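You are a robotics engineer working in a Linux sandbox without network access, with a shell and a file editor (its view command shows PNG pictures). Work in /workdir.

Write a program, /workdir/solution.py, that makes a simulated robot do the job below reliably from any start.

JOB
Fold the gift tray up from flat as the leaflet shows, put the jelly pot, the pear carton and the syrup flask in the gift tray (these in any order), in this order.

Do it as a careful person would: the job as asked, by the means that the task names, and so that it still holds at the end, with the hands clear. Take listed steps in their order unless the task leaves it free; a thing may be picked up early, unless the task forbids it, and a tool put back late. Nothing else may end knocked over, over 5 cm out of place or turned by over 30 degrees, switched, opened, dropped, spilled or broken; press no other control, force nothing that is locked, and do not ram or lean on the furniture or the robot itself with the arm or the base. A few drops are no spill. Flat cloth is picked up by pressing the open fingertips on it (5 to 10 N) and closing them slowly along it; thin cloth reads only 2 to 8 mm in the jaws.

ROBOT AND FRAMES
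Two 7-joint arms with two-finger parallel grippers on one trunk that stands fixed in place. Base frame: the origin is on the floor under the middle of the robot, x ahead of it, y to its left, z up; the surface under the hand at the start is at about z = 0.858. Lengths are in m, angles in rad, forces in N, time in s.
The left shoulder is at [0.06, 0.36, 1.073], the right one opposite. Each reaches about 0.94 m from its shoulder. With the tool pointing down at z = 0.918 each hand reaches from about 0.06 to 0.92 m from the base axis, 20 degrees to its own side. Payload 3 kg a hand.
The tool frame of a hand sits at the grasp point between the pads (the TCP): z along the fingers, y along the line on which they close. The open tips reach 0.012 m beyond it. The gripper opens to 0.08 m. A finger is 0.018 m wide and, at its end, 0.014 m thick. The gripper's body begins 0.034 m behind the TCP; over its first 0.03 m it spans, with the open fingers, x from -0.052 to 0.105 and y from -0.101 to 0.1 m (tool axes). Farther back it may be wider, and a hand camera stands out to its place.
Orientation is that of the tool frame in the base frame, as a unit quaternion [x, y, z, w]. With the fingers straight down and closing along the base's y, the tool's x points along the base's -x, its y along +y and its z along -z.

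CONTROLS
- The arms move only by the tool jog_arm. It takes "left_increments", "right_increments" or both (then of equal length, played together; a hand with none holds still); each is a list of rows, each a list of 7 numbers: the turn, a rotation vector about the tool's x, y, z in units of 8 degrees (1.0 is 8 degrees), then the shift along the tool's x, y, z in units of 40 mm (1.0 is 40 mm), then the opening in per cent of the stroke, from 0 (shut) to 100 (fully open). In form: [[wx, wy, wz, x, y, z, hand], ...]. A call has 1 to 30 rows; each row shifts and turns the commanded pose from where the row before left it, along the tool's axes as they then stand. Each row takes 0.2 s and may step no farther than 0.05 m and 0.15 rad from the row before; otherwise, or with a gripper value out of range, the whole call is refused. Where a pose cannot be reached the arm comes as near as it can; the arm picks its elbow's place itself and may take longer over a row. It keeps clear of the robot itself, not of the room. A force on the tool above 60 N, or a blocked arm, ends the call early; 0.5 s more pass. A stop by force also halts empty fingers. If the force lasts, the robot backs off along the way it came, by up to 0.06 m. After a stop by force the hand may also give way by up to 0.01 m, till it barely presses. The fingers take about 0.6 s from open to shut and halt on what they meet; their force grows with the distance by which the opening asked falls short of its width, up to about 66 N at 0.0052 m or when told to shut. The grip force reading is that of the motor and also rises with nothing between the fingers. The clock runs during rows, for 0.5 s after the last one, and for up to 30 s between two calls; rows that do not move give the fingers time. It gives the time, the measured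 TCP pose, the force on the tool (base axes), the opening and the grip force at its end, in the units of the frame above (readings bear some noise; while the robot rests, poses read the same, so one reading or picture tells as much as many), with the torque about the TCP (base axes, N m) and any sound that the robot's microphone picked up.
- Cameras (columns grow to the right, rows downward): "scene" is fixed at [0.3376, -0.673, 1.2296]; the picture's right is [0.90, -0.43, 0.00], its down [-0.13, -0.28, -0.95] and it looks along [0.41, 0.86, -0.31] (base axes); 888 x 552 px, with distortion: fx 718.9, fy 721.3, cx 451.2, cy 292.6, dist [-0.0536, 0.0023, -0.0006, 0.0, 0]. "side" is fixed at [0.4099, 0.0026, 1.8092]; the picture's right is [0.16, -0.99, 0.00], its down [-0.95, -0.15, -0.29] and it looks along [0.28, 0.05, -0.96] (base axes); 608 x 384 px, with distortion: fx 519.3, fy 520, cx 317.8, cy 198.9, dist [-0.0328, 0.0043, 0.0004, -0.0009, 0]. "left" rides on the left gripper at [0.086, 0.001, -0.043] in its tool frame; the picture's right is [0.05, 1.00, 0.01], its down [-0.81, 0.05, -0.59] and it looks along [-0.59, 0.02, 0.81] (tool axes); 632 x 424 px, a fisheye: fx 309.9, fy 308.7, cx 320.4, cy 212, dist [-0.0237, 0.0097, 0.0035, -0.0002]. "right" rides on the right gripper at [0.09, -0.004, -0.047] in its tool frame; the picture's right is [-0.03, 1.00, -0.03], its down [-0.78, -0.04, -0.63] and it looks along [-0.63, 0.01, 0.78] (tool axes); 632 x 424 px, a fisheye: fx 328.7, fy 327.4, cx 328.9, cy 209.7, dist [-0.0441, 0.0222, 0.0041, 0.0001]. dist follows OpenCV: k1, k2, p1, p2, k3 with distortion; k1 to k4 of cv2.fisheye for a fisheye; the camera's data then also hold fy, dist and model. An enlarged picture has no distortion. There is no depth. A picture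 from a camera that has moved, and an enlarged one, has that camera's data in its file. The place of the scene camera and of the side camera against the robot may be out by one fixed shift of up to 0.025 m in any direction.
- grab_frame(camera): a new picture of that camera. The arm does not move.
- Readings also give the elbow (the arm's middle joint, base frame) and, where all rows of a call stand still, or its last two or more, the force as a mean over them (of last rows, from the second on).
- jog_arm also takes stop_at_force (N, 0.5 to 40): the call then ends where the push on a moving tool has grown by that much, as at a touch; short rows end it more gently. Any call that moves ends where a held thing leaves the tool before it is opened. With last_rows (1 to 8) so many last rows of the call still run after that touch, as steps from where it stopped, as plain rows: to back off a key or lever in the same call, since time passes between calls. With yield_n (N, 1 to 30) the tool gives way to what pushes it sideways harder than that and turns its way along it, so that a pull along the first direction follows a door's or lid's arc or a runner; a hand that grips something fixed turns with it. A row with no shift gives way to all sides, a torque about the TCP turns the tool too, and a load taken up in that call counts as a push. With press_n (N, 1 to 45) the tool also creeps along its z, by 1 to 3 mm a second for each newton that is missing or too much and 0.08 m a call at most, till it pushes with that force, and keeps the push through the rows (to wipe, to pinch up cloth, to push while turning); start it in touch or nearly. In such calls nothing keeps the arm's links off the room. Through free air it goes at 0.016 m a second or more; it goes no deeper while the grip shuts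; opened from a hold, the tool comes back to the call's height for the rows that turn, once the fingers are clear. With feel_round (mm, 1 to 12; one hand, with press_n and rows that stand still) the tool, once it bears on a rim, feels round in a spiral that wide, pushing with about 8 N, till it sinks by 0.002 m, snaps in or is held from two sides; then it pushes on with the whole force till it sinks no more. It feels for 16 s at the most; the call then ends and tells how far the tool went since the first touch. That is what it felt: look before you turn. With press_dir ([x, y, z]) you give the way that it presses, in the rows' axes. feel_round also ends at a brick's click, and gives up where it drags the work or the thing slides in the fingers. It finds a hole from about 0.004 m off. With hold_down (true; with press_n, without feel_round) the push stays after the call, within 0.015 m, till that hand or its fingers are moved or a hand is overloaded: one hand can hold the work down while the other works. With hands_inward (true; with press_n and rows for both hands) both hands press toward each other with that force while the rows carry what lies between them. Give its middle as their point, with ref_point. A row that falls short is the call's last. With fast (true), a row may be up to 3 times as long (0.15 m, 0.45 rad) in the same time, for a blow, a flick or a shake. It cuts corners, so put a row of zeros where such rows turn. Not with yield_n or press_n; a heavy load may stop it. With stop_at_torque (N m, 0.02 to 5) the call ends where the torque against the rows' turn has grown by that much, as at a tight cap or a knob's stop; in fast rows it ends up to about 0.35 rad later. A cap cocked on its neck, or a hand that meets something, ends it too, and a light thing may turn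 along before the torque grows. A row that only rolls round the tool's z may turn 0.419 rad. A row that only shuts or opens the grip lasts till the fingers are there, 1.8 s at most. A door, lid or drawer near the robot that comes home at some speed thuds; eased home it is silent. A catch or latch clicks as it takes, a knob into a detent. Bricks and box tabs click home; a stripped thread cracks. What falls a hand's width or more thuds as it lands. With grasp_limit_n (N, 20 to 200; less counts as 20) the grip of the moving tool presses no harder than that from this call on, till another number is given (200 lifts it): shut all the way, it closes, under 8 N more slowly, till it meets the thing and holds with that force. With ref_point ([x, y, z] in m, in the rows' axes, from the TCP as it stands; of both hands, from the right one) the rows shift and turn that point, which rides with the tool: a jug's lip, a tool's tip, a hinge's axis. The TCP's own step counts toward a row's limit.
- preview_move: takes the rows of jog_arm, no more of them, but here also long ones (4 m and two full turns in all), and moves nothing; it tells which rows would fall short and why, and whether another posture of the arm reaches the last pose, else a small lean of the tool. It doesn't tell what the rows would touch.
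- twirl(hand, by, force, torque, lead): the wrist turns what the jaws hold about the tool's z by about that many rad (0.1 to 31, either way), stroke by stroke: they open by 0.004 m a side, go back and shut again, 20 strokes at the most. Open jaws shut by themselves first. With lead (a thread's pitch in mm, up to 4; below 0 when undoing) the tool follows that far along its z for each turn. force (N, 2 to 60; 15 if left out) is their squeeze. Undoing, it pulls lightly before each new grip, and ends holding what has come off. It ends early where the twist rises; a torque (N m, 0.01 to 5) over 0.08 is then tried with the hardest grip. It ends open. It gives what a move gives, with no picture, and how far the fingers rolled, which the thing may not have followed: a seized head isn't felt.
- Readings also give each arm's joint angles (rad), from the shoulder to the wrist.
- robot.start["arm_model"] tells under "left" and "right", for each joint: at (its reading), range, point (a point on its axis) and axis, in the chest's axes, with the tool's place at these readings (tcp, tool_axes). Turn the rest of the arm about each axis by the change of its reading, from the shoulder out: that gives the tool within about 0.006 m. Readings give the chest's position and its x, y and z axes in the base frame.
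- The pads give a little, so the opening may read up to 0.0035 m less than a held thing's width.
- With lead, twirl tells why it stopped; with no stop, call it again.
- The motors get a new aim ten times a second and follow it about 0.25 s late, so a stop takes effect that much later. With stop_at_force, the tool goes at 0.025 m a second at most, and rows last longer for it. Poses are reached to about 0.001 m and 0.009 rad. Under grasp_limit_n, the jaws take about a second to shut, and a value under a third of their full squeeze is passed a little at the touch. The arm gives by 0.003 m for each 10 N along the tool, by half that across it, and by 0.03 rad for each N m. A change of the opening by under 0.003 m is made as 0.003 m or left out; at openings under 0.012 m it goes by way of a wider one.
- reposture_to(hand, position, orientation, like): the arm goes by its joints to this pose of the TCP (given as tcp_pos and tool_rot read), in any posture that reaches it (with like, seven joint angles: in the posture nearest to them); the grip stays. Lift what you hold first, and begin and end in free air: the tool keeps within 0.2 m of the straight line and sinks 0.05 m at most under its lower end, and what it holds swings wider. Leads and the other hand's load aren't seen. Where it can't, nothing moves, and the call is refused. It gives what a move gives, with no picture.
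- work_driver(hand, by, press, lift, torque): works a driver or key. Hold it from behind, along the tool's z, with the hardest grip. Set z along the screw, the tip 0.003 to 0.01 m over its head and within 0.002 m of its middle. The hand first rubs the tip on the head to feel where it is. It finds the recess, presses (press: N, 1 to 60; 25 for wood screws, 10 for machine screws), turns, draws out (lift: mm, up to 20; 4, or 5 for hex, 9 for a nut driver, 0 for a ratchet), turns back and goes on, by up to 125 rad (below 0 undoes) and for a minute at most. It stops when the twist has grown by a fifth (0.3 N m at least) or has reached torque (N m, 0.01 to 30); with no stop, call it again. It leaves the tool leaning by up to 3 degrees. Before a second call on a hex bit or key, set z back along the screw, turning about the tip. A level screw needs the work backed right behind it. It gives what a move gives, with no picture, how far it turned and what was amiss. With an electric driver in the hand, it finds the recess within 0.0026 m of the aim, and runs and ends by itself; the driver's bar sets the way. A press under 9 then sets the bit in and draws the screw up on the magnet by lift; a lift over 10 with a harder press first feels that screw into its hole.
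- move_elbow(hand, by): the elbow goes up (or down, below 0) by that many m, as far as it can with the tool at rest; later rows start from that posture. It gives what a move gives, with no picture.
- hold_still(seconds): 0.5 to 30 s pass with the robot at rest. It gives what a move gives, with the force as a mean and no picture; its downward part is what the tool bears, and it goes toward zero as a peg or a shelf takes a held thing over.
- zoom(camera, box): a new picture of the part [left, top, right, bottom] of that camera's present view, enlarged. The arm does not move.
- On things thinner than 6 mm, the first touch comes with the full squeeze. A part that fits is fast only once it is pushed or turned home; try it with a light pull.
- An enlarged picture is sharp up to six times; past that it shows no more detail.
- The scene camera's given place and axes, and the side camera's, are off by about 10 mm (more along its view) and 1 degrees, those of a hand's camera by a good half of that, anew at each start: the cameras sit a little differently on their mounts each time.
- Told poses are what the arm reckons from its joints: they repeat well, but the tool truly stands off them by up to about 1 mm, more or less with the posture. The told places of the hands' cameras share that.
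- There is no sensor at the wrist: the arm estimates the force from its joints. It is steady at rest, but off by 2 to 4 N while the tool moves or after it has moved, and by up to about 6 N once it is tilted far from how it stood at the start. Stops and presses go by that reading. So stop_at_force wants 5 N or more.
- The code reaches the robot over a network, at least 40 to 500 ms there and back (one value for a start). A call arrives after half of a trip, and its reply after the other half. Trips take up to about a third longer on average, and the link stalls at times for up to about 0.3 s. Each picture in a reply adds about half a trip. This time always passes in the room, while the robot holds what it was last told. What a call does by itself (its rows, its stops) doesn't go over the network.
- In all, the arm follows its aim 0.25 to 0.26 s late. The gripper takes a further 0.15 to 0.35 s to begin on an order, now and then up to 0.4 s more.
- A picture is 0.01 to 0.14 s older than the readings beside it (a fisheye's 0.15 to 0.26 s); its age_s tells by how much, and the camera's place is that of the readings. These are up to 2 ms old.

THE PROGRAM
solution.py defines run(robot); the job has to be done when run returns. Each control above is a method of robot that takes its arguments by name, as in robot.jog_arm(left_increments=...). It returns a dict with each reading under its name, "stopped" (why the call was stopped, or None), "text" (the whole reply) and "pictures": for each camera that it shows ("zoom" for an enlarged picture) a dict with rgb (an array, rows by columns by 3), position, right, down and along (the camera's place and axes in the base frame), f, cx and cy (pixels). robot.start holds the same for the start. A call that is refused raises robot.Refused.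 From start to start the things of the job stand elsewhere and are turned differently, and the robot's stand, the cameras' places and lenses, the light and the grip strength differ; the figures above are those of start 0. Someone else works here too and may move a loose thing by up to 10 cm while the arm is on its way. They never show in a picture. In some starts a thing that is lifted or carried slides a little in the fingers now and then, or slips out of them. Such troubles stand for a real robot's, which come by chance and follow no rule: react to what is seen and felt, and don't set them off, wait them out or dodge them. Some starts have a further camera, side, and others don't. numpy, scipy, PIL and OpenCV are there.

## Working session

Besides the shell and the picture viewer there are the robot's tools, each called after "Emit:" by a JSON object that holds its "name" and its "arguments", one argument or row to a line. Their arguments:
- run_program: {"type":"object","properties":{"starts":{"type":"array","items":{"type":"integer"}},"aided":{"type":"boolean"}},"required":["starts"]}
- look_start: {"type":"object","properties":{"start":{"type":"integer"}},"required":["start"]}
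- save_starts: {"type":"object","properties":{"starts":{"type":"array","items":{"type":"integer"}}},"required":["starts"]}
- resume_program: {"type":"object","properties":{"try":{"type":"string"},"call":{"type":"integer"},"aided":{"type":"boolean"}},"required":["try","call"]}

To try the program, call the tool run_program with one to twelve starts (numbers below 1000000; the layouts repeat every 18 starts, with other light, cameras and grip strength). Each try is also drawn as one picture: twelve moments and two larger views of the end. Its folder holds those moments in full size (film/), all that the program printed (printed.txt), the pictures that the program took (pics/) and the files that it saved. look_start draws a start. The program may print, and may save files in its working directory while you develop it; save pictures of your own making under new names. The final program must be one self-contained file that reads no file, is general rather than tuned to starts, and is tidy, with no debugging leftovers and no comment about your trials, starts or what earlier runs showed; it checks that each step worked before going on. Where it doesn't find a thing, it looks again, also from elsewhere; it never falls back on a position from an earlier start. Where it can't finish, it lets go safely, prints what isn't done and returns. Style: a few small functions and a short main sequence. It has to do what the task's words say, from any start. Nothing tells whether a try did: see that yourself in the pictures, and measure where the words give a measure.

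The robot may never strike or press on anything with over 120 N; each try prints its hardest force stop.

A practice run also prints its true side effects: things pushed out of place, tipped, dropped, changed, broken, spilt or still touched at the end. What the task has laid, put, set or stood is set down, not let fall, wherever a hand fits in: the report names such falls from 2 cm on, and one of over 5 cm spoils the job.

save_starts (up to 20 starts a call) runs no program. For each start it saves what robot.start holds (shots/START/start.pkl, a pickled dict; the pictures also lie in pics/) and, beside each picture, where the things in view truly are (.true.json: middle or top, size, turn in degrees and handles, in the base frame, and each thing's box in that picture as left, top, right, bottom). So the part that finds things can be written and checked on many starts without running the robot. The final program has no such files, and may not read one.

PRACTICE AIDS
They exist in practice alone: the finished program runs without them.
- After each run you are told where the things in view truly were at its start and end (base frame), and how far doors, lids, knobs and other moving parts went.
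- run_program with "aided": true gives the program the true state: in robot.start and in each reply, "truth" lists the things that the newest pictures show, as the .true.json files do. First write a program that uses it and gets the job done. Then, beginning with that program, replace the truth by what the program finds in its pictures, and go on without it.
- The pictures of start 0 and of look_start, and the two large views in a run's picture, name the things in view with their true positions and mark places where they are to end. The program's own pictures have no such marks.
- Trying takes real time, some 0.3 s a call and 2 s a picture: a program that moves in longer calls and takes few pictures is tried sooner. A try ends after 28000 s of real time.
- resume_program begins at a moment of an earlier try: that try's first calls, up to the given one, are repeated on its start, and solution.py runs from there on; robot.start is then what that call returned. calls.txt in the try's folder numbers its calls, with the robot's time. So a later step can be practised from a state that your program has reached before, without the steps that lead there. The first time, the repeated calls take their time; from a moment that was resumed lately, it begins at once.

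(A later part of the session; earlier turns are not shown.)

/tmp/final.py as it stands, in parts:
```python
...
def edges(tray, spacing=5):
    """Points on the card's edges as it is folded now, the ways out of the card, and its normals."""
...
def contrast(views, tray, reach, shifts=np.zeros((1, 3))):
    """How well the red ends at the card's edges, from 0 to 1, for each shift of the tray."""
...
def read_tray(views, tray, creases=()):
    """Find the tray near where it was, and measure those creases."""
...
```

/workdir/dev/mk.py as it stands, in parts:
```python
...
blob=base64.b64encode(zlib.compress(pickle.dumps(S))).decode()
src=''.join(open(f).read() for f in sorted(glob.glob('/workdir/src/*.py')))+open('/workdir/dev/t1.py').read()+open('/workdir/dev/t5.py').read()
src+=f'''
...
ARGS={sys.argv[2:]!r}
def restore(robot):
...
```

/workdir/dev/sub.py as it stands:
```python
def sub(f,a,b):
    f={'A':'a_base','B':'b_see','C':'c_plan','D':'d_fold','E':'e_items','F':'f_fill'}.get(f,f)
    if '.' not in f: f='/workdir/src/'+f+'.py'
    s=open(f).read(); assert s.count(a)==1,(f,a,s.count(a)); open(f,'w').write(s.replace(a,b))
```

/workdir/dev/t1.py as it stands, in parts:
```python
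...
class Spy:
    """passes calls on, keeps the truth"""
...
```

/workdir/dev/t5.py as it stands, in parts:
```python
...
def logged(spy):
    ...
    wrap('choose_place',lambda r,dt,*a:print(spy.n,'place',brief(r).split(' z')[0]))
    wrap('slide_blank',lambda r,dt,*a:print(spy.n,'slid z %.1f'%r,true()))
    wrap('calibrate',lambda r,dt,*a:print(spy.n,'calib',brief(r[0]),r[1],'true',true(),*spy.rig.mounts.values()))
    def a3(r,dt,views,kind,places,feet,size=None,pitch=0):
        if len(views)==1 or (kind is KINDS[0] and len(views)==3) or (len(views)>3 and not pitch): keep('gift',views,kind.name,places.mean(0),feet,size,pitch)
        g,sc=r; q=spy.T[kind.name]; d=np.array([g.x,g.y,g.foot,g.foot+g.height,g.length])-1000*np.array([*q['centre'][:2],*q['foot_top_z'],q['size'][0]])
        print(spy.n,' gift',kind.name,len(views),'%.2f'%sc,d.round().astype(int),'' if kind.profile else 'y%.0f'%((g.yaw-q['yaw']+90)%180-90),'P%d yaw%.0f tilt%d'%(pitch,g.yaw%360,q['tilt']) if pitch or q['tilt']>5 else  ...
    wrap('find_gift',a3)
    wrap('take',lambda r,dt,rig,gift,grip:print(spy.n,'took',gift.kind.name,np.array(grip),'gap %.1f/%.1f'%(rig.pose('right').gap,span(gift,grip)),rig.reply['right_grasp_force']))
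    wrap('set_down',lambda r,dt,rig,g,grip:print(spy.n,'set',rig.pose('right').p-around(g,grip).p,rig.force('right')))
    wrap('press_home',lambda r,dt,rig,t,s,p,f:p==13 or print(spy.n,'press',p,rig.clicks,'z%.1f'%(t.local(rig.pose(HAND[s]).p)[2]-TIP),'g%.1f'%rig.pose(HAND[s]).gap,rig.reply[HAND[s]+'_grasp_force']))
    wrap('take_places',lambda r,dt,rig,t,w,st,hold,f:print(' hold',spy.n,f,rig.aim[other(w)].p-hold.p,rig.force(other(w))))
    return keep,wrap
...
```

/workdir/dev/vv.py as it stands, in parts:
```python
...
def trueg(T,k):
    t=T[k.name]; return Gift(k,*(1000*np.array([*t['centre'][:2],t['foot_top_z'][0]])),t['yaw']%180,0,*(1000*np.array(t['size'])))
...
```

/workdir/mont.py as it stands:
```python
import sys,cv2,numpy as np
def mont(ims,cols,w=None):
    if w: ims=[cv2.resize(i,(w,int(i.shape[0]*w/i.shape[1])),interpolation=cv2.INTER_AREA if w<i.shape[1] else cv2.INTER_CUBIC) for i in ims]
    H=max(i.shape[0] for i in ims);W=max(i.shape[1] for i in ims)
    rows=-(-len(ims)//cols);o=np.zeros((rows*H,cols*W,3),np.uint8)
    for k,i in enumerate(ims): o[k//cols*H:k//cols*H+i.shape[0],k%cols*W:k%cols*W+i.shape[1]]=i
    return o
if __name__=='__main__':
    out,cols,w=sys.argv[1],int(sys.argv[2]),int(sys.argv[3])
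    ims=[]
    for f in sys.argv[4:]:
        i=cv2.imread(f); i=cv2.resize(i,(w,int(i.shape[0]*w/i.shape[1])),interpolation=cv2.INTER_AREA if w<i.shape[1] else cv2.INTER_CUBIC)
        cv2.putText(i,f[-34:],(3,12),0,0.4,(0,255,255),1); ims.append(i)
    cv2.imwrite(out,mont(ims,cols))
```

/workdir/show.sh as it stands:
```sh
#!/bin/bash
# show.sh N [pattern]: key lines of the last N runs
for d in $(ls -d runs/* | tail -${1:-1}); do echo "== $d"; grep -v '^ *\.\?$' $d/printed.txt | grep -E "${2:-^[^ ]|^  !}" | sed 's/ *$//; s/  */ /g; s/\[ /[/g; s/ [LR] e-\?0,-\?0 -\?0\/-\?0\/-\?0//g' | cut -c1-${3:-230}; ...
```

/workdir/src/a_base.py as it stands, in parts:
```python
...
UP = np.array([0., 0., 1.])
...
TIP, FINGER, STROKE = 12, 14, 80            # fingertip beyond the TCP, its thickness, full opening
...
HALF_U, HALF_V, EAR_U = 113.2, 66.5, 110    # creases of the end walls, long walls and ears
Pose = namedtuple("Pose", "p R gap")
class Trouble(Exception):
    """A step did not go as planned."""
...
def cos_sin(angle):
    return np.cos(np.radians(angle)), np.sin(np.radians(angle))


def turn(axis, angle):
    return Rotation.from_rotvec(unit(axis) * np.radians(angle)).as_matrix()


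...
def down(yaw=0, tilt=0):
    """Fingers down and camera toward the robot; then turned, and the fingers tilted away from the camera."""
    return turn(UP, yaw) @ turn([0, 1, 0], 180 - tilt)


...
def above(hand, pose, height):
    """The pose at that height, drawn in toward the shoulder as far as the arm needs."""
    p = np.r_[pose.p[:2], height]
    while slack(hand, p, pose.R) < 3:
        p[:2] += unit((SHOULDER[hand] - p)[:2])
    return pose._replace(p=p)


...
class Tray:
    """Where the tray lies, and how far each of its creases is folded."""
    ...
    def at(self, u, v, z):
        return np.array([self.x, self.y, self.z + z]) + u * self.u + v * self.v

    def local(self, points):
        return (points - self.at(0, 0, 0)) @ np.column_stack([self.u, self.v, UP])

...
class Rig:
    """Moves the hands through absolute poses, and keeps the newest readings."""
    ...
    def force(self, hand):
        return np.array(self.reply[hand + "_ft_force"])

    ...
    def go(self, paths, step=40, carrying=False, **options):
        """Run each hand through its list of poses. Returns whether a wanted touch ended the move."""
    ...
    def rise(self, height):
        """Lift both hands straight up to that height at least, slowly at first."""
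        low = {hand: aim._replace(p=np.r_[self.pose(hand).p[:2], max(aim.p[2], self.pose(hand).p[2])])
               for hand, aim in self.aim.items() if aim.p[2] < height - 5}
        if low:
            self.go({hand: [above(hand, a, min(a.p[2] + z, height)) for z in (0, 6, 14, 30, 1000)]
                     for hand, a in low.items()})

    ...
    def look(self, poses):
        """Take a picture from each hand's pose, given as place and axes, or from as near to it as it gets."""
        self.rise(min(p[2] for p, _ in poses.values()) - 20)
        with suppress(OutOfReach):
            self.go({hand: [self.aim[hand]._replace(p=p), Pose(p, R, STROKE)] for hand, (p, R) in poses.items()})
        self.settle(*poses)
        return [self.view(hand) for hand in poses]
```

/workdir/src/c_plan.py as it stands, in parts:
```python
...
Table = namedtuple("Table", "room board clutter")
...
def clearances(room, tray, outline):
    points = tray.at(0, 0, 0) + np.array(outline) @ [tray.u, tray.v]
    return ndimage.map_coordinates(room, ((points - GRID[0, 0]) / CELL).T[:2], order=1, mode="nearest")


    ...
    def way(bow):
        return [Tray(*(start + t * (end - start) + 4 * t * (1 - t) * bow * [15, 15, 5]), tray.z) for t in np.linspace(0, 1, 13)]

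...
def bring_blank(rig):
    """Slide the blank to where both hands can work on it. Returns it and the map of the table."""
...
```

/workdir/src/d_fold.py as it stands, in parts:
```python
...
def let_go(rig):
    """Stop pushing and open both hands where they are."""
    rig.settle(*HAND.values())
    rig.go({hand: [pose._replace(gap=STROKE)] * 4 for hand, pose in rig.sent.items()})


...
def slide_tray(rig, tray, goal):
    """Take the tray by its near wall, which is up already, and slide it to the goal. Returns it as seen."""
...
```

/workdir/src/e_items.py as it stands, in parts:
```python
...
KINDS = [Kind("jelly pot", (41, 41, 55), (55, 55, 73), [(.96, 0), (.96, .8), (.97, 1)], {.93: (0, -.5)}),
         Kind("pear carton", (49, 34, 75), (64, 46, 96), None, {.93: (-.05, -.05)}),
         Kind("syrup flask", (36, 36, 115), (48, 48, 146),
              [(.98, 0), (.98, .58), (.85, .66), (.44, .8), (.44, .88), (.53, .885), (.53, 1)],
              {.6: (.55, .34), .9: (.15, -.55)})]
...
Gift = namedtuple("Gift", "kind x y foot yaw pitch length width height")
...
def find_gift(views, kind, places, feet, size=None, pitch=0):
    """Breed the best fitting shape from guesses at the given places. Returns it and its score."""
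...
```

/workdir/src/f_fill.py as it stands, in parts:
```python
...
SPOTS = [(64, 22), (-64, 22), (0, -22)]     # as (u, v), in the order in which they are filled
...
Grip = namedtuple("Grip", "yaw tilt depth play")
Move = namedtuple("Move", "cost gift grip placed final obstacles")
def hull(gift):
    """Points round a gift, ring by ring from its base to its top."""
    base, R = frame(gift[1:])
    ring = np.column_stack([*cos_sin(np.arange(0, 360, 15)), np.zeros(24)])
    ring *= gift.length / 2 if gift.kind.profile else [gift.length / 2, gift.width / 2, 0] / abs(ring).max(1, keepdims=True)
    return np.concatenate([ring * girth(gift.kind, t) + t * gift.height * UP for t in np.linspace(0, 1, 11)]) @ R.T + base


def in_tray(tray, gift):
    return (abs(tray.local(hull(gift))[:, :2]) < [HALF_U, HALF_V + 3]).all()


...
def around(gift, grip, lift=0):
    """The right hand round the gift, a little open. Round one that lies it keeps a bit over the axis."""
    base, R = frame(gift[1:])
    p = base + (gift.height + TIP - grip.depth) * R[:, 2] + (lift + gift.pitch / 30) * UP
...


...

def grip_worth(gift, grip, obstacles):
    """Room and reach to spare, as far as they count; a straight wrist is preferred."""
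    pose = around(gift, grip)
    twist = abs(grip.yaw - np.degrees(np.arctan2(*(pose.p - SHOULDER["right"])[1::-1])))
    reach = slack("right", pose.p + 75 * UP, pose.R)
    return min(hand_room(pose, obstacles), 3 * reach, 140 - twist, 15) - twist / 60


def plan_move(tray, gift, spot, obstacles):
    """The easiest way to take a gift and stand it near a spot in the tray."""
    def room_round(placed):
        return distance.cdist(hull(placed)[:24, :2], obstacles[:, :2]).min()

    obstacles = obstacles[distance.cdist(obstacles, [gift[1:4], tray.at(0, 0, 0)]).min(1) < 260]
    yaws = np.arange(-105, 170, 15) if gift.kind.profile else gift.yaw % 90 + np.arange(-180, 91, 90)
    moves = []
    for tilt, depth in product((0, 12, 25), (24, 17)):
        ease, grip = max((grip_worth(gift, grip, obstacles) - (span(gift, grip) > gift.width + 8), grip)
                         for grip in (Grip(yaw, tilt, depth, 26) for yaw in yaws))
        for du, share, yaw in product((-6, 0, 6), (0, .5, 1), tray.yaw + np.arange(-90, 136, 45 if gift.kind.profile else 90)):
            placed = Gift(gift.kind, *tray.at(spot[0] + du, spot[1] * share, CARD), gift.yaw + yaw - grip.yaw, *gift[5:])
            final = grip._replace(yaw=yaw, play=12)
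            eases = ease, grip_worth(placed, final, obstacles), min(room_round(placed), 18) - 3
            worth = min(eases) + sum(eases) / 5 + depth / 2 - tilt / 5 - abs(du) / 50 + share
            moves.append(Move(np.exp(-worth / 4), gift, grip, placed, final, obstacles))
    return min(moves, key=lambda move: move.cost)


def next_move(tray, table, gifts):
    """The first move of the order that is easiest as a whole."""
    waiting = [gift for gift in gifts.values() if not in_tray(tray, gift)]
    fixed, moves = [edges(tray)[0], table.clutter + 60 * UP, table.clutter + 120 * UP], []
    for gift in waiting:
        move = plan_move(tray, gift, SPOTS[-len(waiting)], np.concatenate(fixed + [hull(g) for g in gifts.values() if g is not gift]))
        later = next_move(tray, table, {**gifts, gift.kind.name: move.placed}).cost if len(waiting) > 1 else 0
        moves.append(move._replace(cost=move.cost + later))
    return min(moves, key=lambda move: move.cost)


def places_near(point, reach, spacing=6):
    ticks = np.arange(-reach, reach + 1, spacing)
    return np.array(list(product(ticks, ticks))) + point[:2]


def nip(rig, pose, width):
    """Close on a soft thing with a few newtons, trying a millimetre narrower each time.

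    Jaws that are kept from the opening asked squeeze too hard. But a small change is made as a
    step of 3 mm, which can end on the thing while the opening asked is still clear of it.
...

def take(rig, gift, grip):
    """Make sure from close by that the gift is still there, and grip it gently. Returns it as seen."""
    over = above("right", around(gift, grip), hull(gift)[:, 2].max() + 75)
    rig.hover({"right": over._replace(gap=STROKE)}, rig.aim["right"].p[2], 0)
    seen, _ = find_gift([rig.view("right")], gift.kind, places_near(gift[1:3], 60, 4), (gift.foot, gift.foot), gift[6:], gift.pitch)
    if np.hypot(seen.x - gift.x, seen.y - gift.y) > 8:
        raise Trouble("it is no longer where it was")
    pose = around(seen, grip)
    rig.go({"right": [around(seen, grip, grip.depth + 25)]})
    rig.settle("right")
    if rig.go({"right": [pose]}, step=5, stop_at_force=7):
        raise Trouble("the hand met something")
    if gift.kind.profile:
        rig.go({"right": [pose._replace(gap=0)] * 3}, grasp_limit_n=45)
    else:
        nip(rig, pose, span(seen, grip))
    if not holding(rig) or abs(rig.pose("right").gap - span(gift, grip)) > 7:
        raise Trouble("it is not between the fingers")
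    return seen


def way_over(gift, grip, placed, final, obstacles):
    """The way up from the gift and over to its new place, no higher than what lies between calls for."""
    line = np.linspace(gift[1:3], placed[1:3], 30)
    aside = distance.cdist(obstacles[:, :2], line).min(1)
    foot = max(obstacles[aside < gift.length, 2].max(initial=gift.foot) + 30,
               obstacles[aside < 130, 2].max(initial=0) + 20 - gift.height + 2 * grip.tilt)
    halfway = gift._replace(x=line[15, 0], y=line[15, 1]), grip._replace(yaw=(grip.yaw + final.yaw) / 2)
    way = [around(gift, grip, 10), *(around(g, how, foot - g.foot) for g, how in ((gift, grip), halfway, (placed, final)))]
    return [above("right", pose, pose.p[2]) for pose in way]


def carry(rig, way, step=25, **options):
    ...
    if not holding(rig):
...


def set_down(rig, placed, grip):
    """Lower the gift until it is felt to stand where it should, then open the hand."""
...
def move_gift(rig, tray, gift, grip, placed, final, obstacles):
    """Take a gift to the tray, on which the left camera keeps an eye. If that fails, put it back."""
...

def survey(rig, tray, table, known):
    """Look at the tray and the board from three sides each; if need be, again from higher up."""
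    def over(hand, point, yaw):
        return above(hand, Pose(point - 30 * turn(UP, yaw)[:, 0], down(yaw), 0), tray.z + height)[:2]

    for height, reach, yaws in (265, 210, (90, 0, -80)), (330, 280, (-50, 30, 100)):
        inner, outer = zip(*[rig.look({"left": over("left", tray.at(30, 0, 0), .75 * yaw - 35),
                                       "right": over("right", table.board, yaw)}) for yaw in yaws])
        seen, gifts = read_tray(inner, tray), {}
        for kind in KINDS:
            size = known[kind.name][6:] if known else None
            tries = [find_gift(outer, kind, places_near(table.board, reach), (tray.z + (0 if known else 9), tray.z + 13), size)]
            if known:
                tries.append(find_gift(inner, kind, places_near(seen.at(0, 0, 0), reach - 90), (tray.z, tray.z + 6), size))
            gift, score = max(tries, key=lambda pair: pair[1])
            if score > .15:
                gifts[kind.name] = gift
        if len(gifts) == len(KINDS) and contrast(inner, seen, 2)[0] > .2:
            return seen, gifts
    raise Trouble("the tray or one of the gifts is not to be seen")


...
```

View /workdir/v/fallen.png

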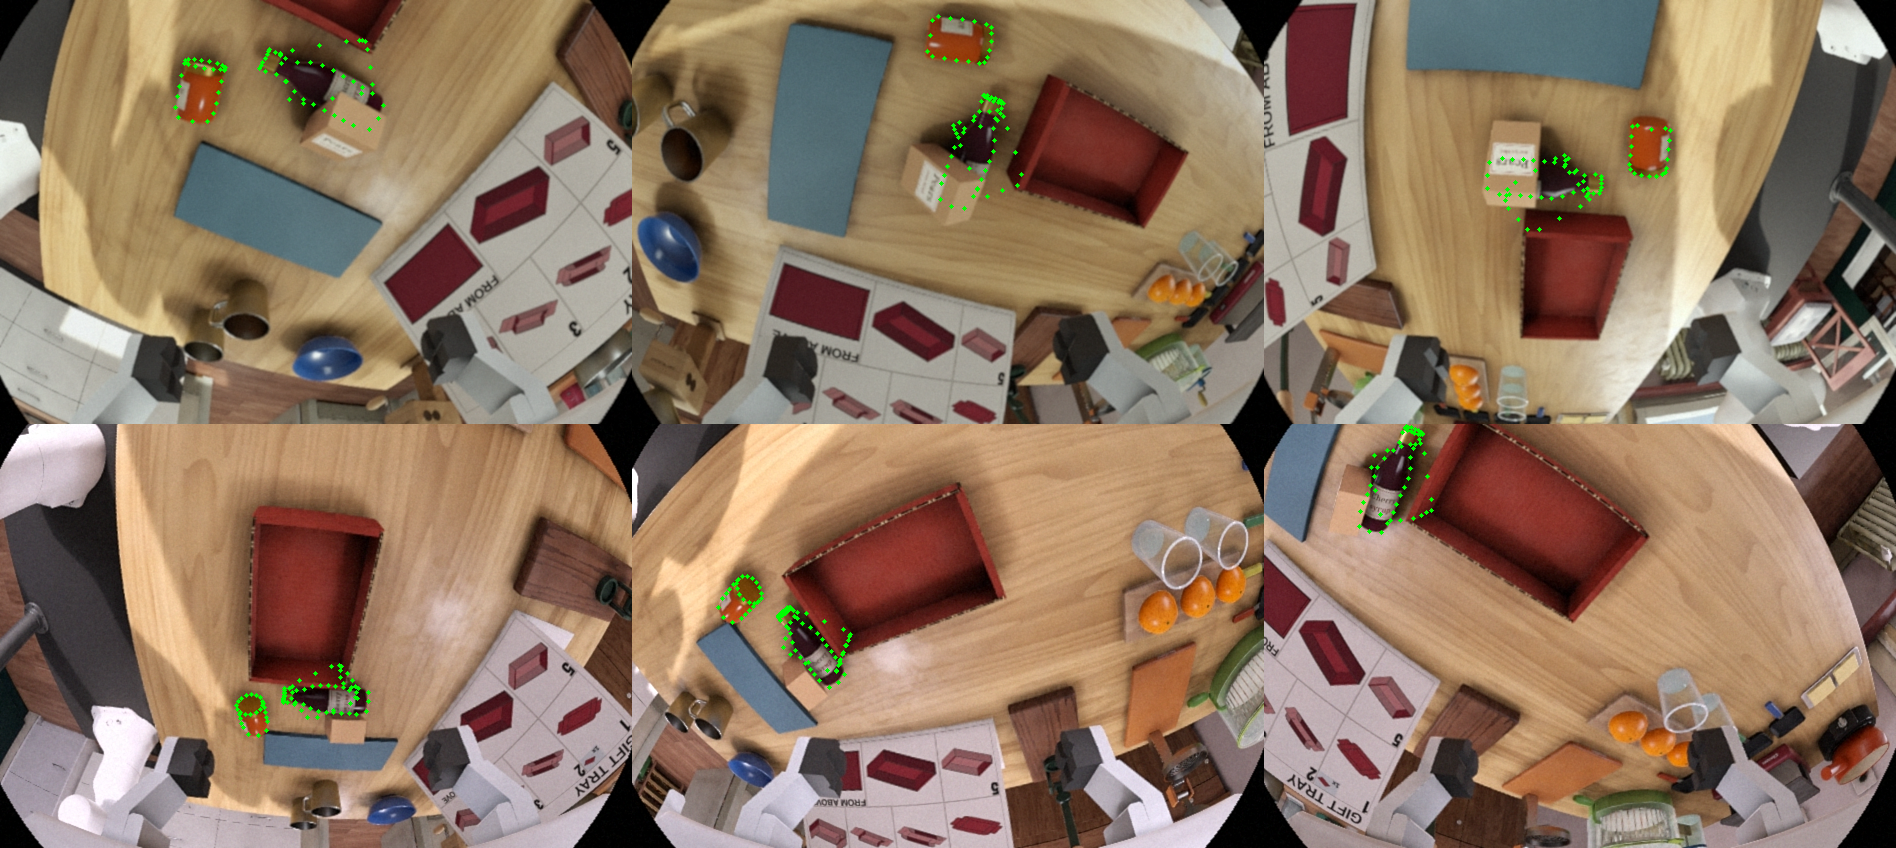

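```bash
cd /workdir && python3 - <<'E'
exec(open('/workdir/dev/sub.py').read())
s=open('src/f_fill.py').read()
i=s.index('def survey(')
s=s[:i]+'''def stand_up(rig, tray, move):
    """Lay a fallen gift down where there is room, take it again by its top and tip it up."""
    move_gift(rig, tray, *move[1:])
    rig.rise(tray.z + 200)
    gift = take(rig, *tipped(move.placed, 90))
    carry(rig, [around(*tipped(gift, pitch), 4) for pitch in range(90, -1, -6)], step=10)
    set_down(rig, *tipped(gift, 0))


def look_round(rig, tray, u, point, height, yaws):
    """Views of the tray at u with the left camera and of that point with the right one, from three sides each."""
    def over(hand, aim, yaw):
        return above(hand, Pose(aim - 30 * turn(UP, yaw)[:, 0], down(yaw), 0), tray.z + height)[:2]

    return zip(*[rig.look({"left": over("left", tray.at(u, 0, 0), .75 * yaw - 35), "right": over("right", point, yaw)})
                 for yaw in yaws])


def survey(rig, tray, table, sizes):
    """Look in the tray and on the board. What does not show clearly is sought all round, standing or fallen."""
    def best(least):
        return {gift.kind.name: gift for gift, score in sorted(found, key=lambda pair: pair[1]) if score > least}

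    inner, outer = look_round(rig, tray, 30, table.board, 265, (90, 0, -80))
    seen, found = read_tray(inner, tray), []
    for kind in KINDS:
        size = sizes.get(kind.name)
        found.append(find_gift(outer, kind, places_near(table.board, 210), (tray.z + (0 if size else 9), tray.z + 13), size))
        if size:
            found.append(find_gift(inner, kind, places_near(seen.at(0, 0, 0), 120), (tray.z, tray.z + 6), size))
    doubtful = [kind for kind in KINDS if kind.name not in best(.25)]
    if doubtful or contrast(inner, seen, 2)[0] < .2:
        inner, outer = look_round(rig, tray, 70, between(tray, table), 310, (-60, 20, 100))
        seen = read_tray(inner, tray)
    if contrast(inner, seen, 2)[0] < .2:
        raise Trouble("the tray is not to be seen")
    for kind in doubtful:
        size = sizes.get(kind.name)
        postures = [(size, 0), (size, 90)] + ([((size[1], size[0], size[2]), 90)] if size and not kind.profile else [])
        found += [find_gift(inner + outer, kind, places_near(between(tray, table), 300), (tray.z, tray.z + 13), *posture)
                  for posture in postures]
    return seen, best(.2)


def fill_tray(rig, tray, table):
    """With the tray in the right arm's reach, bring over one gift after the other, and look anew after each."""
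    if tray.y > 200:
        tray = slide_tray(rig, tray, Tray(*tray.at(180 - tray.y, 0, 0)[:2], tray.yaw, tray.z, tray.folds))
    sizes = {}
    for rounds_left in range(10, -1, -1):
        tray, gifts = survey(rig, tray, table, sizes)
        sizes = {**{name: gift[6:] for name, gift in gifts.items()}, **sizes}
        done = [name for name, gift in gifts.items() if in_tray(tray, gift)]
        fallen = [gift for gift in gifts.values() if gift.pitch]
        if len(done) == len(gifts) or not rounds_left:
            break
        try:
            if fallen:
                stand_up(rig, tray, plan_rescue(tray, table, fallen[0], all_but(fallen[0], tray, table, gifts)))
            else:
                move_gift(rig, tray, *next_move(tray, table, gifts)[1:])
        except Trouble as trouble:
            print(f"Moving a gift broke off: {trouble}")
            let_go(rig)
    if len(done) < len(KINDS):
        raise Trouble("not seen standing in it: " + ", ".join(kind.name for kind in KINDS if kind.name not in done))
'''
open('src/f_fill.py','w').write(s)
sub('F','''    return (abs(tray.local(hull(gift))[:, :2]) < [HALF_U, HALF_V + 3]).all()
''','''    return not gift.pitch and (abs(tray.local(hull(gift))[:, :2]) < [HALF_U, HALF_V + 3]).all()


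def all_but(gift, tray, table, gifts):
    """Points on everything that is in the way while that gift is moved."""
    others = [hull(each) for each in gifts.values() if each is not gift]
    return np.concatenate([edges(tray)[0], table.clutter + 60 * UP, table.clutter + 120 * UP, *others])


def between(tray, table):
    return (table.board + tray.at(-HALF_U, 0, 0)) / 2


def places_near(point, reach, spacing=6):
    ticks = np.arange(-reach, reach + 1, spacing)
    return np.array(list(product(ticks, ticks))) + point[:2]
''')
sub('F','''    fixed, moves = [edges(tray)[0], table.clutter + 60 * UP, table.clutter + 120 * UP], []
    for gift in waiting:
        move = plan_move(tray, gift, SPOTS[-len(waiting)], np.concatenate(fixed + [hull(g) for g in gifts.values() if g is not gift]))
''','''    taken = [gift[1:4] for gift in gifts.values()]
    spot, moves = max(SPOTS, key=lambda uv: min(distance.cdist([tray.at(*uv, 0)], taken).min(), 50)), []
    for gift in waiting:
        move = plan_move(tray, gift, spot, all_but(gift, tray, table, gifts))
''')
sub('F','''    return min(moves, key=lambda move: move.cost)


def places_near(point, reach, spacing=6):
    ticks = np.arange(-reach, reach + 1, spacing)
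    return np.array(list(product(ticks, ticks))) + point[:2]
''','''    return min(moves, key=lambda move: move.cost)


def tipped(gift, pitch):
    """A fallen gift on its way up, and the slanting grip on its top that swings round with it."""
    return gift._replace(pitch=pitch), Grip(gift.yaw, 42 - pitch, 20, 20)


def plan_rescue(tray, table, gift, obstacles):
    """The easiest way to take a fallen gift by its middle and lay it where the hand can tip it up."""
    moves = []
    for (x, y), yaw, flip in product(places_near(between(tray, table), 200, 25), range(-80, 141, 20), (0, 180)):
        room = clearances(table.room, Tray(x, y, yaw, 0), list(product((-35, 35), (-100, -40, 40, 100)))).min()
        if x > 420 and room > -10:
            laid = Gift(gift.kind, x, y, tray.z, yaw, *gift[5:])
            grip, final = (Grip((g.yaw + flip + 150) % 360 - 150, 0, g.height / 2 + TIP, 20) for g in (gift, laid))
            holds = (gift, grip), (laid, final), tipped(laid, 90), tipped(laid, 0)
            eases = [grip_worth(*hold, obstacles) for hold in holds] + [min(room, room_round(laid, obstacles) - 10, 15)]
            moves.append(Move(-min(eases) - sum(eases) / 5, gift, grip, laid, final, obstacles))
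    if not moves:
        raise Trouble("there is no room to stand it up")
    return min(moves, key=lambda move: move.cost)
''')
sub('F','''    def room_round(placed):
        return distance.cdist(hull(placed)[:24, :2], obstacles[:, :2]).min()

''','')
sub('F','min(room_round(placed), 18)','min(room_round(placed, obstacles), 18)')
sub('F','''def grip_worth(''','''def room_round(gift, obstacles):
    return distance.cdist(hull(gift)[:None if gift.pitch else 24, :2], obstacles[:, :2]).min()


def grip_worth(''')
sub('F','''    foot = max(obstacles[aside < gift.length, 2].max(initial=gift.foot) + 30,
               obstacles[aside < 130, 2].max(initial=0) + 20 - gift.height + 2 * grip.tilt)
''','''    *spread, tall = np.ptp(hull(gift), axis=0)
    foot = max(obstacles[aside < max(spread), 2].max(initial=gift.foot) + 30,
               obstacles[aside < 130, 2].max(initial=0) + 20 - tall + 2 * grip.tilt)
''')
E
cat > dev/g3.py <<'E'
import sys; sys.path[:0]=['/workdir/dev']
from vv import *
for f in sorted(glob.glob('runs/1[12]*/state.pkl')):
    run=f.split('/')[1]; t,tb,m=pickle.load(open(f,'rb')); table=Table(*tb); tray=Tray(**t); tray.y=min(tray.y,190)
    T=[x for x in pickle.load(open(f'runs/{run}/log.pkl','rb')) if x[0]=='gift'][0][3]; gifts={k.name:trueg(T,k) for k in KINDS}
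    rng=np.random.default_rng(len(f)+int(tray.x)); k=KINDS[rng.integers(3)]; b=between(tray,table)
    g=gifts[k.name]=gifts[k.name]._replace(x=b[0],y=b[1]+20,foot=tray.z,pitch=90,yaw=rng.uniform(0,360))
    t0=time.time(); ob=all_but(g,tray,table,gifts); mv=plan_rescue(tray,table,g,ob)
    print(run,k.name,'tray y%.0f'%tray.y,'board',table.board[:2],'yaw%.0f'%g.yaw,np.array(mv.placed[1:5]),'grips %.0f %.0f'%(mv.grip.yaw,mv.final.yaw),np.array([grip_worth(*h,ob) for h in ((g,mv.grip),(mv.placed,mv.final),tipped(mv.placed,90),tipped(mv.placed,45),tipped(mv.placed,0))]),len(ob),'%.1fs'%(time.time()-t0),flush=True)
E
timeout 550 python3 dev/g3.py
```

```text
111_start11 jelly pot tray y190 board [ 720.5 -111.1] yaw272 [ 478.8 -117.1  855.4  120. ] grips 92 -60 [14.  13.5 13.5 13.5 13.5] 6340 31.9s
111_start13 jelly pot tray y149 board [ 677.6 -224.3] yaw134 [567.3 -94.3 869.8  20. ] grips 134 20 [13.2 14.9 14.9 14.9 14.9] 6548 30.4s
111_start14 pear carton tray y190 board [622.8 -91.7] yaw229 [ 438.1 -207.4  850.2  -80. ] grips 49 100 [-11.5  13.7  13.4  13.4  13.3] 5036 15.3s
111_start15 syrup flask tray y190 board [ 685.2 -110.5] yaw238 [ 426.8 -191.9  852.9   80. ] grips 58 -100 [-0.5 12.9 14.2 14.2 14.1] 8716 35.0s
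111_start16 jelly pot tray y136 board [ 730.5 -142. ] yaw184 [ 439.6 -183.3  863.4   80. ] grips 4 -100 [ 8.6 12.9 14.1 14.1 14.1] 6458 31.8s
111_start9 syrup flask tray y190 board [624.2 -12.5] yaw326 [ 430.6 -141.7  861.7  120. ] grips -34 120 [-13.5  13.5  13.6  13.6  13.5] 5530 14.8s
117_start12 pear carton tray y190 board [664.7 -88.1] yaw59 [ 440.8 -105.1  867.2  100. ] grips 59 100 [-13.2  13.9  14.   13.9  13.9] 4120 16.1s
117_start14 jelly pot tray y190 board [623.2 -91.6] yaw157 [ 440.9 -157.4  850.6  100. ] grips -23 -80 [ 5.2 13.2 13.8 13.8 13.8] 5032 15.2s
117_start16 jelly pot tray y134 board [ 730.3 -142.3] yaw345 [ 464.  -210.1  863.5   20. ] grips -15 20 [ 4.8 15.  15.  15.  15. ] 6490 31.1s
128_start37 jelly pot tray y190 board [643.4 -33.8] yaw94 [434.7 -77.6 867.  100. ] grips -86 -80 [-0.1 13.  14.  14.  14. ] 6486 19.2s
128_start38 syrup flask tray y190 board [ 573.5 -168.7] yaw290 [506.4   4.1 855.2 -20. ] grips 110 160 [13.8  6.5 14.1 14.1 14. ] 8934 26.2s
128_start40 jelly pot tray y190 board [617.1 -97.4] yaw333 [ 421.1 -209.6  855.5    0. ] grips -27 0 [ 7.4 14.6 14.6 14.6 14.6] 5066 16.9s
128_start41 jelly pot tray y190 board [ 644.7 -207.1] yaw134 [424.4 -90.1 869.6  40. ] grips 134 40 [13.3 14.9 14.9 14.9 14.9] 5742 25.0s
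```

```bash
cd /workdir && python3 - <<'E'
exec(open('/workdir/dev/sub.py').read())
sub('F','''    moves = []
    for (x, y), yaw, flip in product(places_near(between(tray, table), 200, 25), range(-80, 141, 20), (0, 180)):
''','''    obstacles, moves = obstacles[np.linalg.norm(obstacles - between(tray, table), axis=1) < 420], []
    for (x, y), yaw, flip in product(places_near(between(tray, table), 180, 30), range(-75, 126, 25), (0, 180)):
''')
E
cat > dev/drop2.py <<'E'
def hook(spy,seed):
    g=globals(); real=g['carry']; mg=g['move_gift']; rng=np.random.default_rng(seed); st={'done':set()}
    def move_gift(rig,tray,gift,*a):
        st['now']=gift; print(spy.n,'move',gift.kind.name,np.array(gift[1:6]),np.array(a[0]),'->',np.array(a[1][1:6]),np.array(a[2])); return mg(rig,tray,gift,*a)
    def carry(rig,way,step=25,**k):
        n=st['now'].kind.name
        if len(way)==4 and n not in st['done']:
            st['done'].add(n); f=rng.uniform(.15,.6); a=rng.uniform(0,360); lean=rng.uniform(15,32)
            at=lambda gap:Pose(way[1].p+f*(way[3].p-way[1].p),turn([*cos_sin(a),0],lean)@way[1].R,gap)
            real(rig,way[:2]+[at(0)]); rig.go({'right':[at(80)]*4}); print(spy.n,'DROPPED',n,spy.T[n]); raise Trouble('dropped')
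        r=real(rig,way,step,**k)
        if len(way)>8: print(spy.n,'tipped',spy.T[n]['tilt'],spy.T[n]['foot_top_z'],rig.force('right'))
        return r
    g.update(carry=carry,move_gift=move_gift)
def run(robot):
    try:
        if robot.start['time']>1: spy,rig,tray,table,keep,wrap=restore(robot)
        else:
            spy=Spy(robot); keep,wrap=logged(spy); rig=spy.rig=Rig(spy); globals()['choose_place']=lambda room,t:Tray(500,190,0,t.z)
            tray,table=bring_blank(rig); globals()['slide_tray']=lambda rig,t,goal:t
        hook(spy,int(tray.z*100)+int((ARGS or [0])[0]))
        try: fill_tray(rig,tray,table); print('FILLED')
        except Trouble as t: print('FAILED',t)
        for k in KINDS: print(spy.T[k.name])
    finally: print(' '*3000+'.')
E
python3 dev/mk.py drop2
```

```text
(no output)
```

Emit:
{"name": "resume_program", "arguments": {
  "try": "128_start38",
  "call": 275,
  "aided": true
}}

```text
start 38: the program ran to its end; ended at 1114 s after 288 calls; force stops 0; side effects: none; picture: runs/132_start38/film.png
truly, at the start (base frame, m): gift tray middle [0.557, 0.203, 0.857], turned 92.0 degrees; jelly pot middle [0.495, -0.166, 0.898], turned 3.0 degrees; gift tray inside top [0.553, 0.203, 0.858], turned 92.0 degrees; pear carton middle [0.581, -0.178, 0.91], turned -6.0 degrees; syrup flask middle [0.669, -0.157, 0.932], turned 120.0 degrees; gift tray right board middle [0.575, -0.169, 0.861], turned -91.0 degrees; gift tray right outer wall middle [0.553, 0.34, 0.857], turned to 0.0 degrees (shut 90.0, open 0.0); gift tray front wall middle [0.648, 0.206, 0.857], turned to 0.0 degrees (shut 90.0, open 0.0); gift tray right wall top middle [0.552, 0.368, 0.857], turned to 0.0 degrees (shut 90.0, open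 0.0); gift tray back wall middle [0.467, 0.2, 0.857], turned to 0.0 degrees (shut 90.0, open 0.0); gift tray right front ear middle [0.642, 0.345, 0.857], turned to 0.0 degrees (shut 90.0, open 0.0); gift tray right back ear middle [0.464, 0.339, 0.857], turned to 0.0 degrees (shut 90.0, open 0.0); hazelnut cup middle [0.581, -0.334, 0.893], turned -138.0 degrees; gift tray right inner wall middle [0.551, 0.395, 0.857], turned to 0.0 degrees (shut 90.0, open 0.0); gift tray left inner wall middle [0.563, 0.011, 0.857], turned to 0.0 degrees (shut 90.0, open 0.0); gift tray left wall top middle [0.562, 0.038, 0.857], turned to 0.0 degrees (shut 90.0, open 0.0)
truly, at the end (base frame, m): gift tray middle [0.489, 0.179, 0.857], turned 90.0 degrees; jelly pot middle [0.488, 0.116, 0.889], turned 33.0 degrees; gift tray inside top [0.485, 0.179, 0.858], turned 90.0 degrees; pear carton middle [0.513, 0.243, 0.9], turned 0.0 degrees; syrup flask middle [0.468, 0.18, 0.922], turned 94.0 degrees; gift tray right wall top middle [0.488, 0.29, 0.905], turned to 88.4 degrees (shut 90.0, open 0.0); gift tray right inner wall middle [0.488, 0.286, 0.881], turned to 90.7 degrees (shut 90.0, open 0.0); gift tray right outer wall middle [0.488, 0.293, 0.881], turned to 89.4 degrees (shut 90.0, open 0.0); gift tray front wall middle [0.556, 0.18, 0.881], turned to 89.4 degrees (shut 90.0, open 0.0); gift tray back wall middle [0.422, 0.179, 0.881], turned to 90.0 degrees (shut 90.0, open 0.0); gift tray right board middle [0.574, -0.172, 0.861], turned -92.0 degrees; gift tray left wall top middle [0.49, 0.069, 0.905], turned to 87.7 degrees (shut 90.0, open 0.0); gift tray left inner wall middle [0.49, 0.073, 0.881], turned to 91.5 degrees (shut 90.0, open 0.0); gift tray left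 outer wall middle [0.49, 0.066, 0.881], turned to 89.4 degrees (shut 90.0, open 0.0); gift tray left front ear middle [0.527, 0.069, 0.88], turned to 89.6 degrees (shut 90.0, open 0.0); gift tray left back ear middle [0.452, 0.069, 0.879], turned to 89.6 degrees (shut 90.0, open 0.0)
truly, parts that move: gift tray right outer wall turns from 90 (shut) to 0 (open) degrees: 0 at the start, 0 to 89.4 on the way, 89.4 at the end; gift tray front wall turns from 90 (shut) to 0 (open) degrees: 0 at the start, 0 to 89.4 on the way, 89.4 at the end; gift tray right wall top turns from 90 (shut) to 0 (open) degrees: 0 at the start, 0 to 88.4 on the way, 88.4 at the end; gift tray back wall turns from 90 (shut) to 0 (open) degrees: 0 at the start, 0 to 90 on the way, 90 at the end; gift tray right front ear turns from 90 (shut) to 0 (open) degrees: 0 at the start, 0 to 89.6 on the way, 89.6 at the end; gift tray right back ear turns from 90 (shut) to 0 (open) degrees: 0 at the start, 0 to 89.6 on the way, 89.6 at the end; gift tray right inner wall turns from 90 (shut) to 0 (open) degrees: 0 at the start, 0 to 90.7 on the way, 90.7 at the end; gift tray left inner wall turns from 90 (shut) to 0 (open) degrees: 0 at the start, 0 to 91.5 on the way, 91.5 at the end
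                                                                                                                                                                                                                                                                                                                                                                                                                                                                                                                                                                                                                                                                                                                                                                                                                                                                                                                                                                                                                                                                                                                                                                                                                                                                                                                                                                                                                                                                                                                                                                                                                                                                                                                                                                                                                                                                                                                                                                                                                                                                                                                                                                                                                                                                                                                                                                                                                                                                                                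                                                                                                  .
```

```bash
cd /workdir; ./show.sh 1 '^[^ ]|^  !|rror' 170 | grep -v survey | awk '!($2=="gift" && $5==3 && $6<0.2)'
```

```text
== runs/132_start38
state 128_start38
14 slide_tray err [-0.9 0.1 0.2] c0.39 (488.8 179.4 0.3 z855.5) w 89,90 L e90,90 89/88/91 R e90,90 89/88/92
24 gift jelly pot 3 0.32 [-2 1 -2 -3 1]
24 gift pear carton 3 0.34 [0 0 1 0 1] y-0
24 gift syrup flask 3 0.32 [0 1 -3 0 1]
24 move pear carton [581. -177.5 868.2 1433.5 0. ] [-6.5 0. 24. 26. ] -> [510.1 242.6 858.2 1440.2 0. ] [0.2 0. 24. 12. ]
27 gift pear carton 1 0.31 [0 1 1 0 1] y0
49 took pear carton [-6.5 0. 24. 26. ] gap 37.2/37.4 2.5
51 DROPPED pear carton {'name': 'pear carton', 'centre': [0.568, 0.041, 0.897], 'size': [0.052, 0.037, 0.085], 'yaw': -6.0, 'tilt': 0, 'foot_top_z': [0.855, 0.94]}
Moving a gift broke off: dropped
62 gift jelly pot 3 0.32 [-3 0 -3 -3 1]
62 gift pear carton 3 0.25 [0 3 0 -1 1] y-1
62 gift syrup flask 3 0.33 [0 1 -2 0 1]
72 gift pear carton 6 0.27 [-1 0 3 2 1] y-0
72 gift pear carton 6 0.21 [-72 -233 13 12 1] y-74 P90 yaw280 tilt0
72 gift pear carton 6 0.18 [14 -388 10 9 -15] y20 P90 yaw194 tilt0
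72 move jelly pot [492.2 -165.8 864.1 562.1 0. ] [30 0 24 26] -> [487.7 242.4 858.2 622. 0. ] [89.9 0. 24. 12. ]
75 gift jelly pot 1 0.27 [2 0 -3 -3 1]
78 took jelly pot [30 0 24 26] gap 44.2/44.0 31.4
80 DROPPED jelly pot {'name': 'jelly pot', 'centre': [0.46, 0.005, 0.886], 'size': [0.045, 0.045, 0.061], 'yaw': 3.0, 'tilt': 0, 'foot_top_z': [0.855, 0.917]}
Moving a gift broke off: dropped
91 gift jelly pot 3 0.24 [-2 1 0 0 1]
91 gift pear carton 3 0.24 [1 3 0 -1 1] y-1
91 gift syrup flask 3 0.34 [0 1 -2 0 1]
101 gift jelly pot 6 0.31 [-2 0 0 0 1]
101 gift jelly pot 6 0.20 [1 -11 13 13 1] P90 yaw110 tilt0
101 gift pear carton 6 0.26 [-1 0 3 2 1] y-1
101 gift pear carton 6 0.19 [13 -373 13 12 1] y28 P90 yaw202 tilt0
101 gift pear carton 6 0.18 [17 -392 3 2 -15] y20 P90 yaw194 tilt0
101 move pear carton [567. 41.2 858.2 713.4 0. ] [-6.6 0. 24. 26. ] -> [509.3 242.6 858.2 719.9 0. ] [-0.1 0. 24. 12. ]
104 gift pear carton 1 0.25 [-1 1 3 2 1] y-1
126 took pear carton [-6.6 0. 24. 26. ] gap 37.4/37.4 2.8
128 recheck -0.2 -1.8 c0.22
131 set [1.1 0.9 0.6] [1.2 -0.7 -0.7]
141 gift jelly pot 3 0.24 [-2 0 0 0 1]
141 gift pear carton 3 0.35 [0 -1 2 0 1] y-0
141 gift syrup flask 3 0.34 [0 1 -2 0 1]
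151 gift jelly pot 6 0.30 [-3 1 1 0 1]
151 gift jelly pot 6 0.20 [1 -11 13 13 1] P90 yaw109 tilt0
151 move jelly pot [457.2 5.7 855.7 3.6 0. ] [60 0 24 26] -> [487.6 114.4 858.2 33.9 0. ] [90.3 0. 24. 12. ]
154 gift jelly pot 1 0.26 [-1 -1 1 0 1]
157 took jelly pot [60 0 24 26] gap 43.4/44.0 31.1
159 recheck -0.8 -1.7 c0.30
162 set [-0.5 0.5 0.2] [1.1 0.8 -0.5]
172 gift jelly pot 3 0.33 [0 0 0 1 1]
172 gift pear carton 3 0.34 [-1 0 2 1 1] y-1
172 gift syrup flask 3 0.33 [0 1 -3 -1 1]
172 move syrup flask [669. -156. 864.2 562.3 0. ] [15 0 24 26] -> [466.4 178.8 858.2 592.6 0. ] [45.3 0. 24. 12. ]
175 gift syrup flask 1 0.27 [0 1 -3 -1 1]
178 took syrup flask [15 0 24 26] gap 23.2/23.1 31.4
 ! 180 heard: thud
180 DROPPED syrup flask {'name': 'syrup flask', 'centre': [0.613, 0.06, 0.877], 'size': [0.043, 0.043, 0.129], 'yaw': 119.0, 'tilt': 90, 'foot_top_z': [0.847, 0.906]}
Moving a gift broke off: dropped
191 gift jelly pot 3 0.33 [-1 -1 3 3 1]
191 gift pear carton 3 0.34 [-1 0 3 1 1] y-1
201 gift syrup flask 6 0.13 [-89 88 9 80 1] P0 yaw102 tilt90
201 gift syrup flask 6 0.25 [-1 -1 9 79 1] P90 yaw29 tilt90
201 move syrup flask [609.9 63.3 855.2 389.1 90. ] [29.1 0. 77.6 20. ] -> [500.4 -51.7 855.2 0. 90. ] [0. 0. 77.6 20. ]
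204 gift syrup flask 1 0.27 [0 0 9 79 1] P90 yaw30 tilt90
207 took syrup flask [29.1 0. 77.6 20. ] gap 42.1/42.7 31.1
209 recheck -0.2 -1.3 c0.30
212 set [0.1 0.6 1.2] [1.3 -0.1 0.2]
215 gift syrup flask 1 0.24 [0 0 4 85 1] P90 yaw0 tilt90
Moving a gift broke off: it is no longer where it was
226 gift jelly pot 3 0.33 [-1 -2 -1 0 1]
226 gift pear carton 3 0.35 [0 0 1 0 1] y-0
236 gift syrup flask 6 0.11 [-56 195 9 90 1] P0 yaw123 tilt90
236 gift syrup flask 6 0.23 [-3 0 7 88 1] P90 yaw360 tilt90
236 move syrup flask [498.2 -61.5 857.5 719.7 90. ] [-0.3 0. 77.6 20. ] -> [500.4 -51.7 855.2 0. 90. ] [0. 0. 77.6 20. ]
239 gift syrup flask 1 0.28 [-5 0 7 88 1] P90 yaw0 tilt90
242 took syrup flask [-0.3 0. 77.6 20. ] gap 41.8/42.7 30.7
244 recheck 0.2 -1.5 c0.28
247 set [-0. -0.1 2. ] [2.3 1.1 0.6]
250 gift syrup flask 1 0.24 [0 2 4 85 1] P90 yaw0 tilt90
253 took syrup flask [0 -48 20 20] gap 22.9/23.1 30.9
254 tipped 3 [0.859, 0.991] [0.1 1.3 -5.1]
257 set [0.8 0.7 -0.4] [1.2 0.8 -1.9]
267 gift jelly pot 3 0.33 [-2 -1 0 0 1]
267 gift pear carton 3 0.34 [0 0 1 0 1] y-2
267 gift syrup flask 3 0.27 [0 0 0 2 1]
267 move syrup flask [516.1 -49.9 855.2 777.9 0. ] [30 0 24 26] -> [466.2 178.9 858.2 793.3 0. ] [45.3 0. 24. 12. ]
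270 gift syrup flask 1 0.30 [-2 -1 0 2 1]
273 took syrup flask [30 0 24 26] gap 23.3/23.1 31.1
275 recheck -1.3 -2.9 c0.29
278 set [0.3 -0.3 0.1] [2.6 0.9 -0.5]
288 gift jelly pot 3 0.31 [-1 -3 -3 -2 1]
288 gift pear carton 3 0.35 [0 0 0 -1 1] y1
288 gift syrup flask 3 0.32 [-1 -1 -1 1 1]
FILLED
{'name': 'jelly pot', 'centre': [0.488, 0.116, 0.889], 'size': [0.045, 0.045, 0.061], 'yaw': 33.0, 'tilt': 0, 'foot_top_z': [0.858, 0.919]}
{'name': 'pear carton', 'centre': [0.513, 0.243, 0.9], 'size': [0.052, 0.037, 0.085], 'yaw': 0.0, 'tilt': 0, 'foot_top_z': [0.858, 0.943]}
{'name': 'syrup flask', 'centre': [0.468, 0.18, 0.922], 'size': [0.043, 0.043, 0.129], 'yaw': 94.0, 'tilt': 0, 'foot_top_z': [0.858, 0.987]}
```

```bash
cd /workdir && python3 - <<'E'
exec(open('/workdir/dev/sub.py').read())
sub('F','def take(rig, gift, grip):','def take(rig, gift, grip, leeway=8):')
sub('F','seen.y - gift.y) > 8:','seen.y - gift.y) > leeway:')
sub('F','take(rig, *tipped(move.placed, 90))','take(rig, *tipped(move.placed, 90), leeway=20)')
sub('F','range(10, -1, -1)','range(12, -1, -1)')
sub('/workdir/dev/t5.py',"lambda r,dt,rig,gift,grip:print(spy.n,'took'","lambda r,dt,rig,gift,grip,**k:print(spy.n,'took'")
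sub('/workdir/dev/drop2.py',"f=rng.uniform(.15,.6); a=rng.uniform(0,360); lean=rng.uniform(15,32)","f=rng.uniform(.25,.5); a=rng.uniform(0,360); lean={'j':48,'p':42,'s':22}[n[0]]")
sub('/workdir/dev/drop2.py',"Pose(way[1].p+f*(way[3].p-way[1].p),turn","Pose(way[1].p+f*(way[3].p-way[1].p)+25*UP,turn")
sub('/workdir/dev/drop2.py',"real(rig,way[:2]+[at(0)]); rig.go({'right':[at(80)]*4});","real(rig,way[:2]+[at(0)._replace(R=way[1].R)])\n            with suppress(Trouble): real(rig,[at(0)])\n            rig.go({'right':[rig.aim['right']._replace(gap=80)]*4});")
E
python3 dev/mk.py drop2
```

```text
(no output)
```

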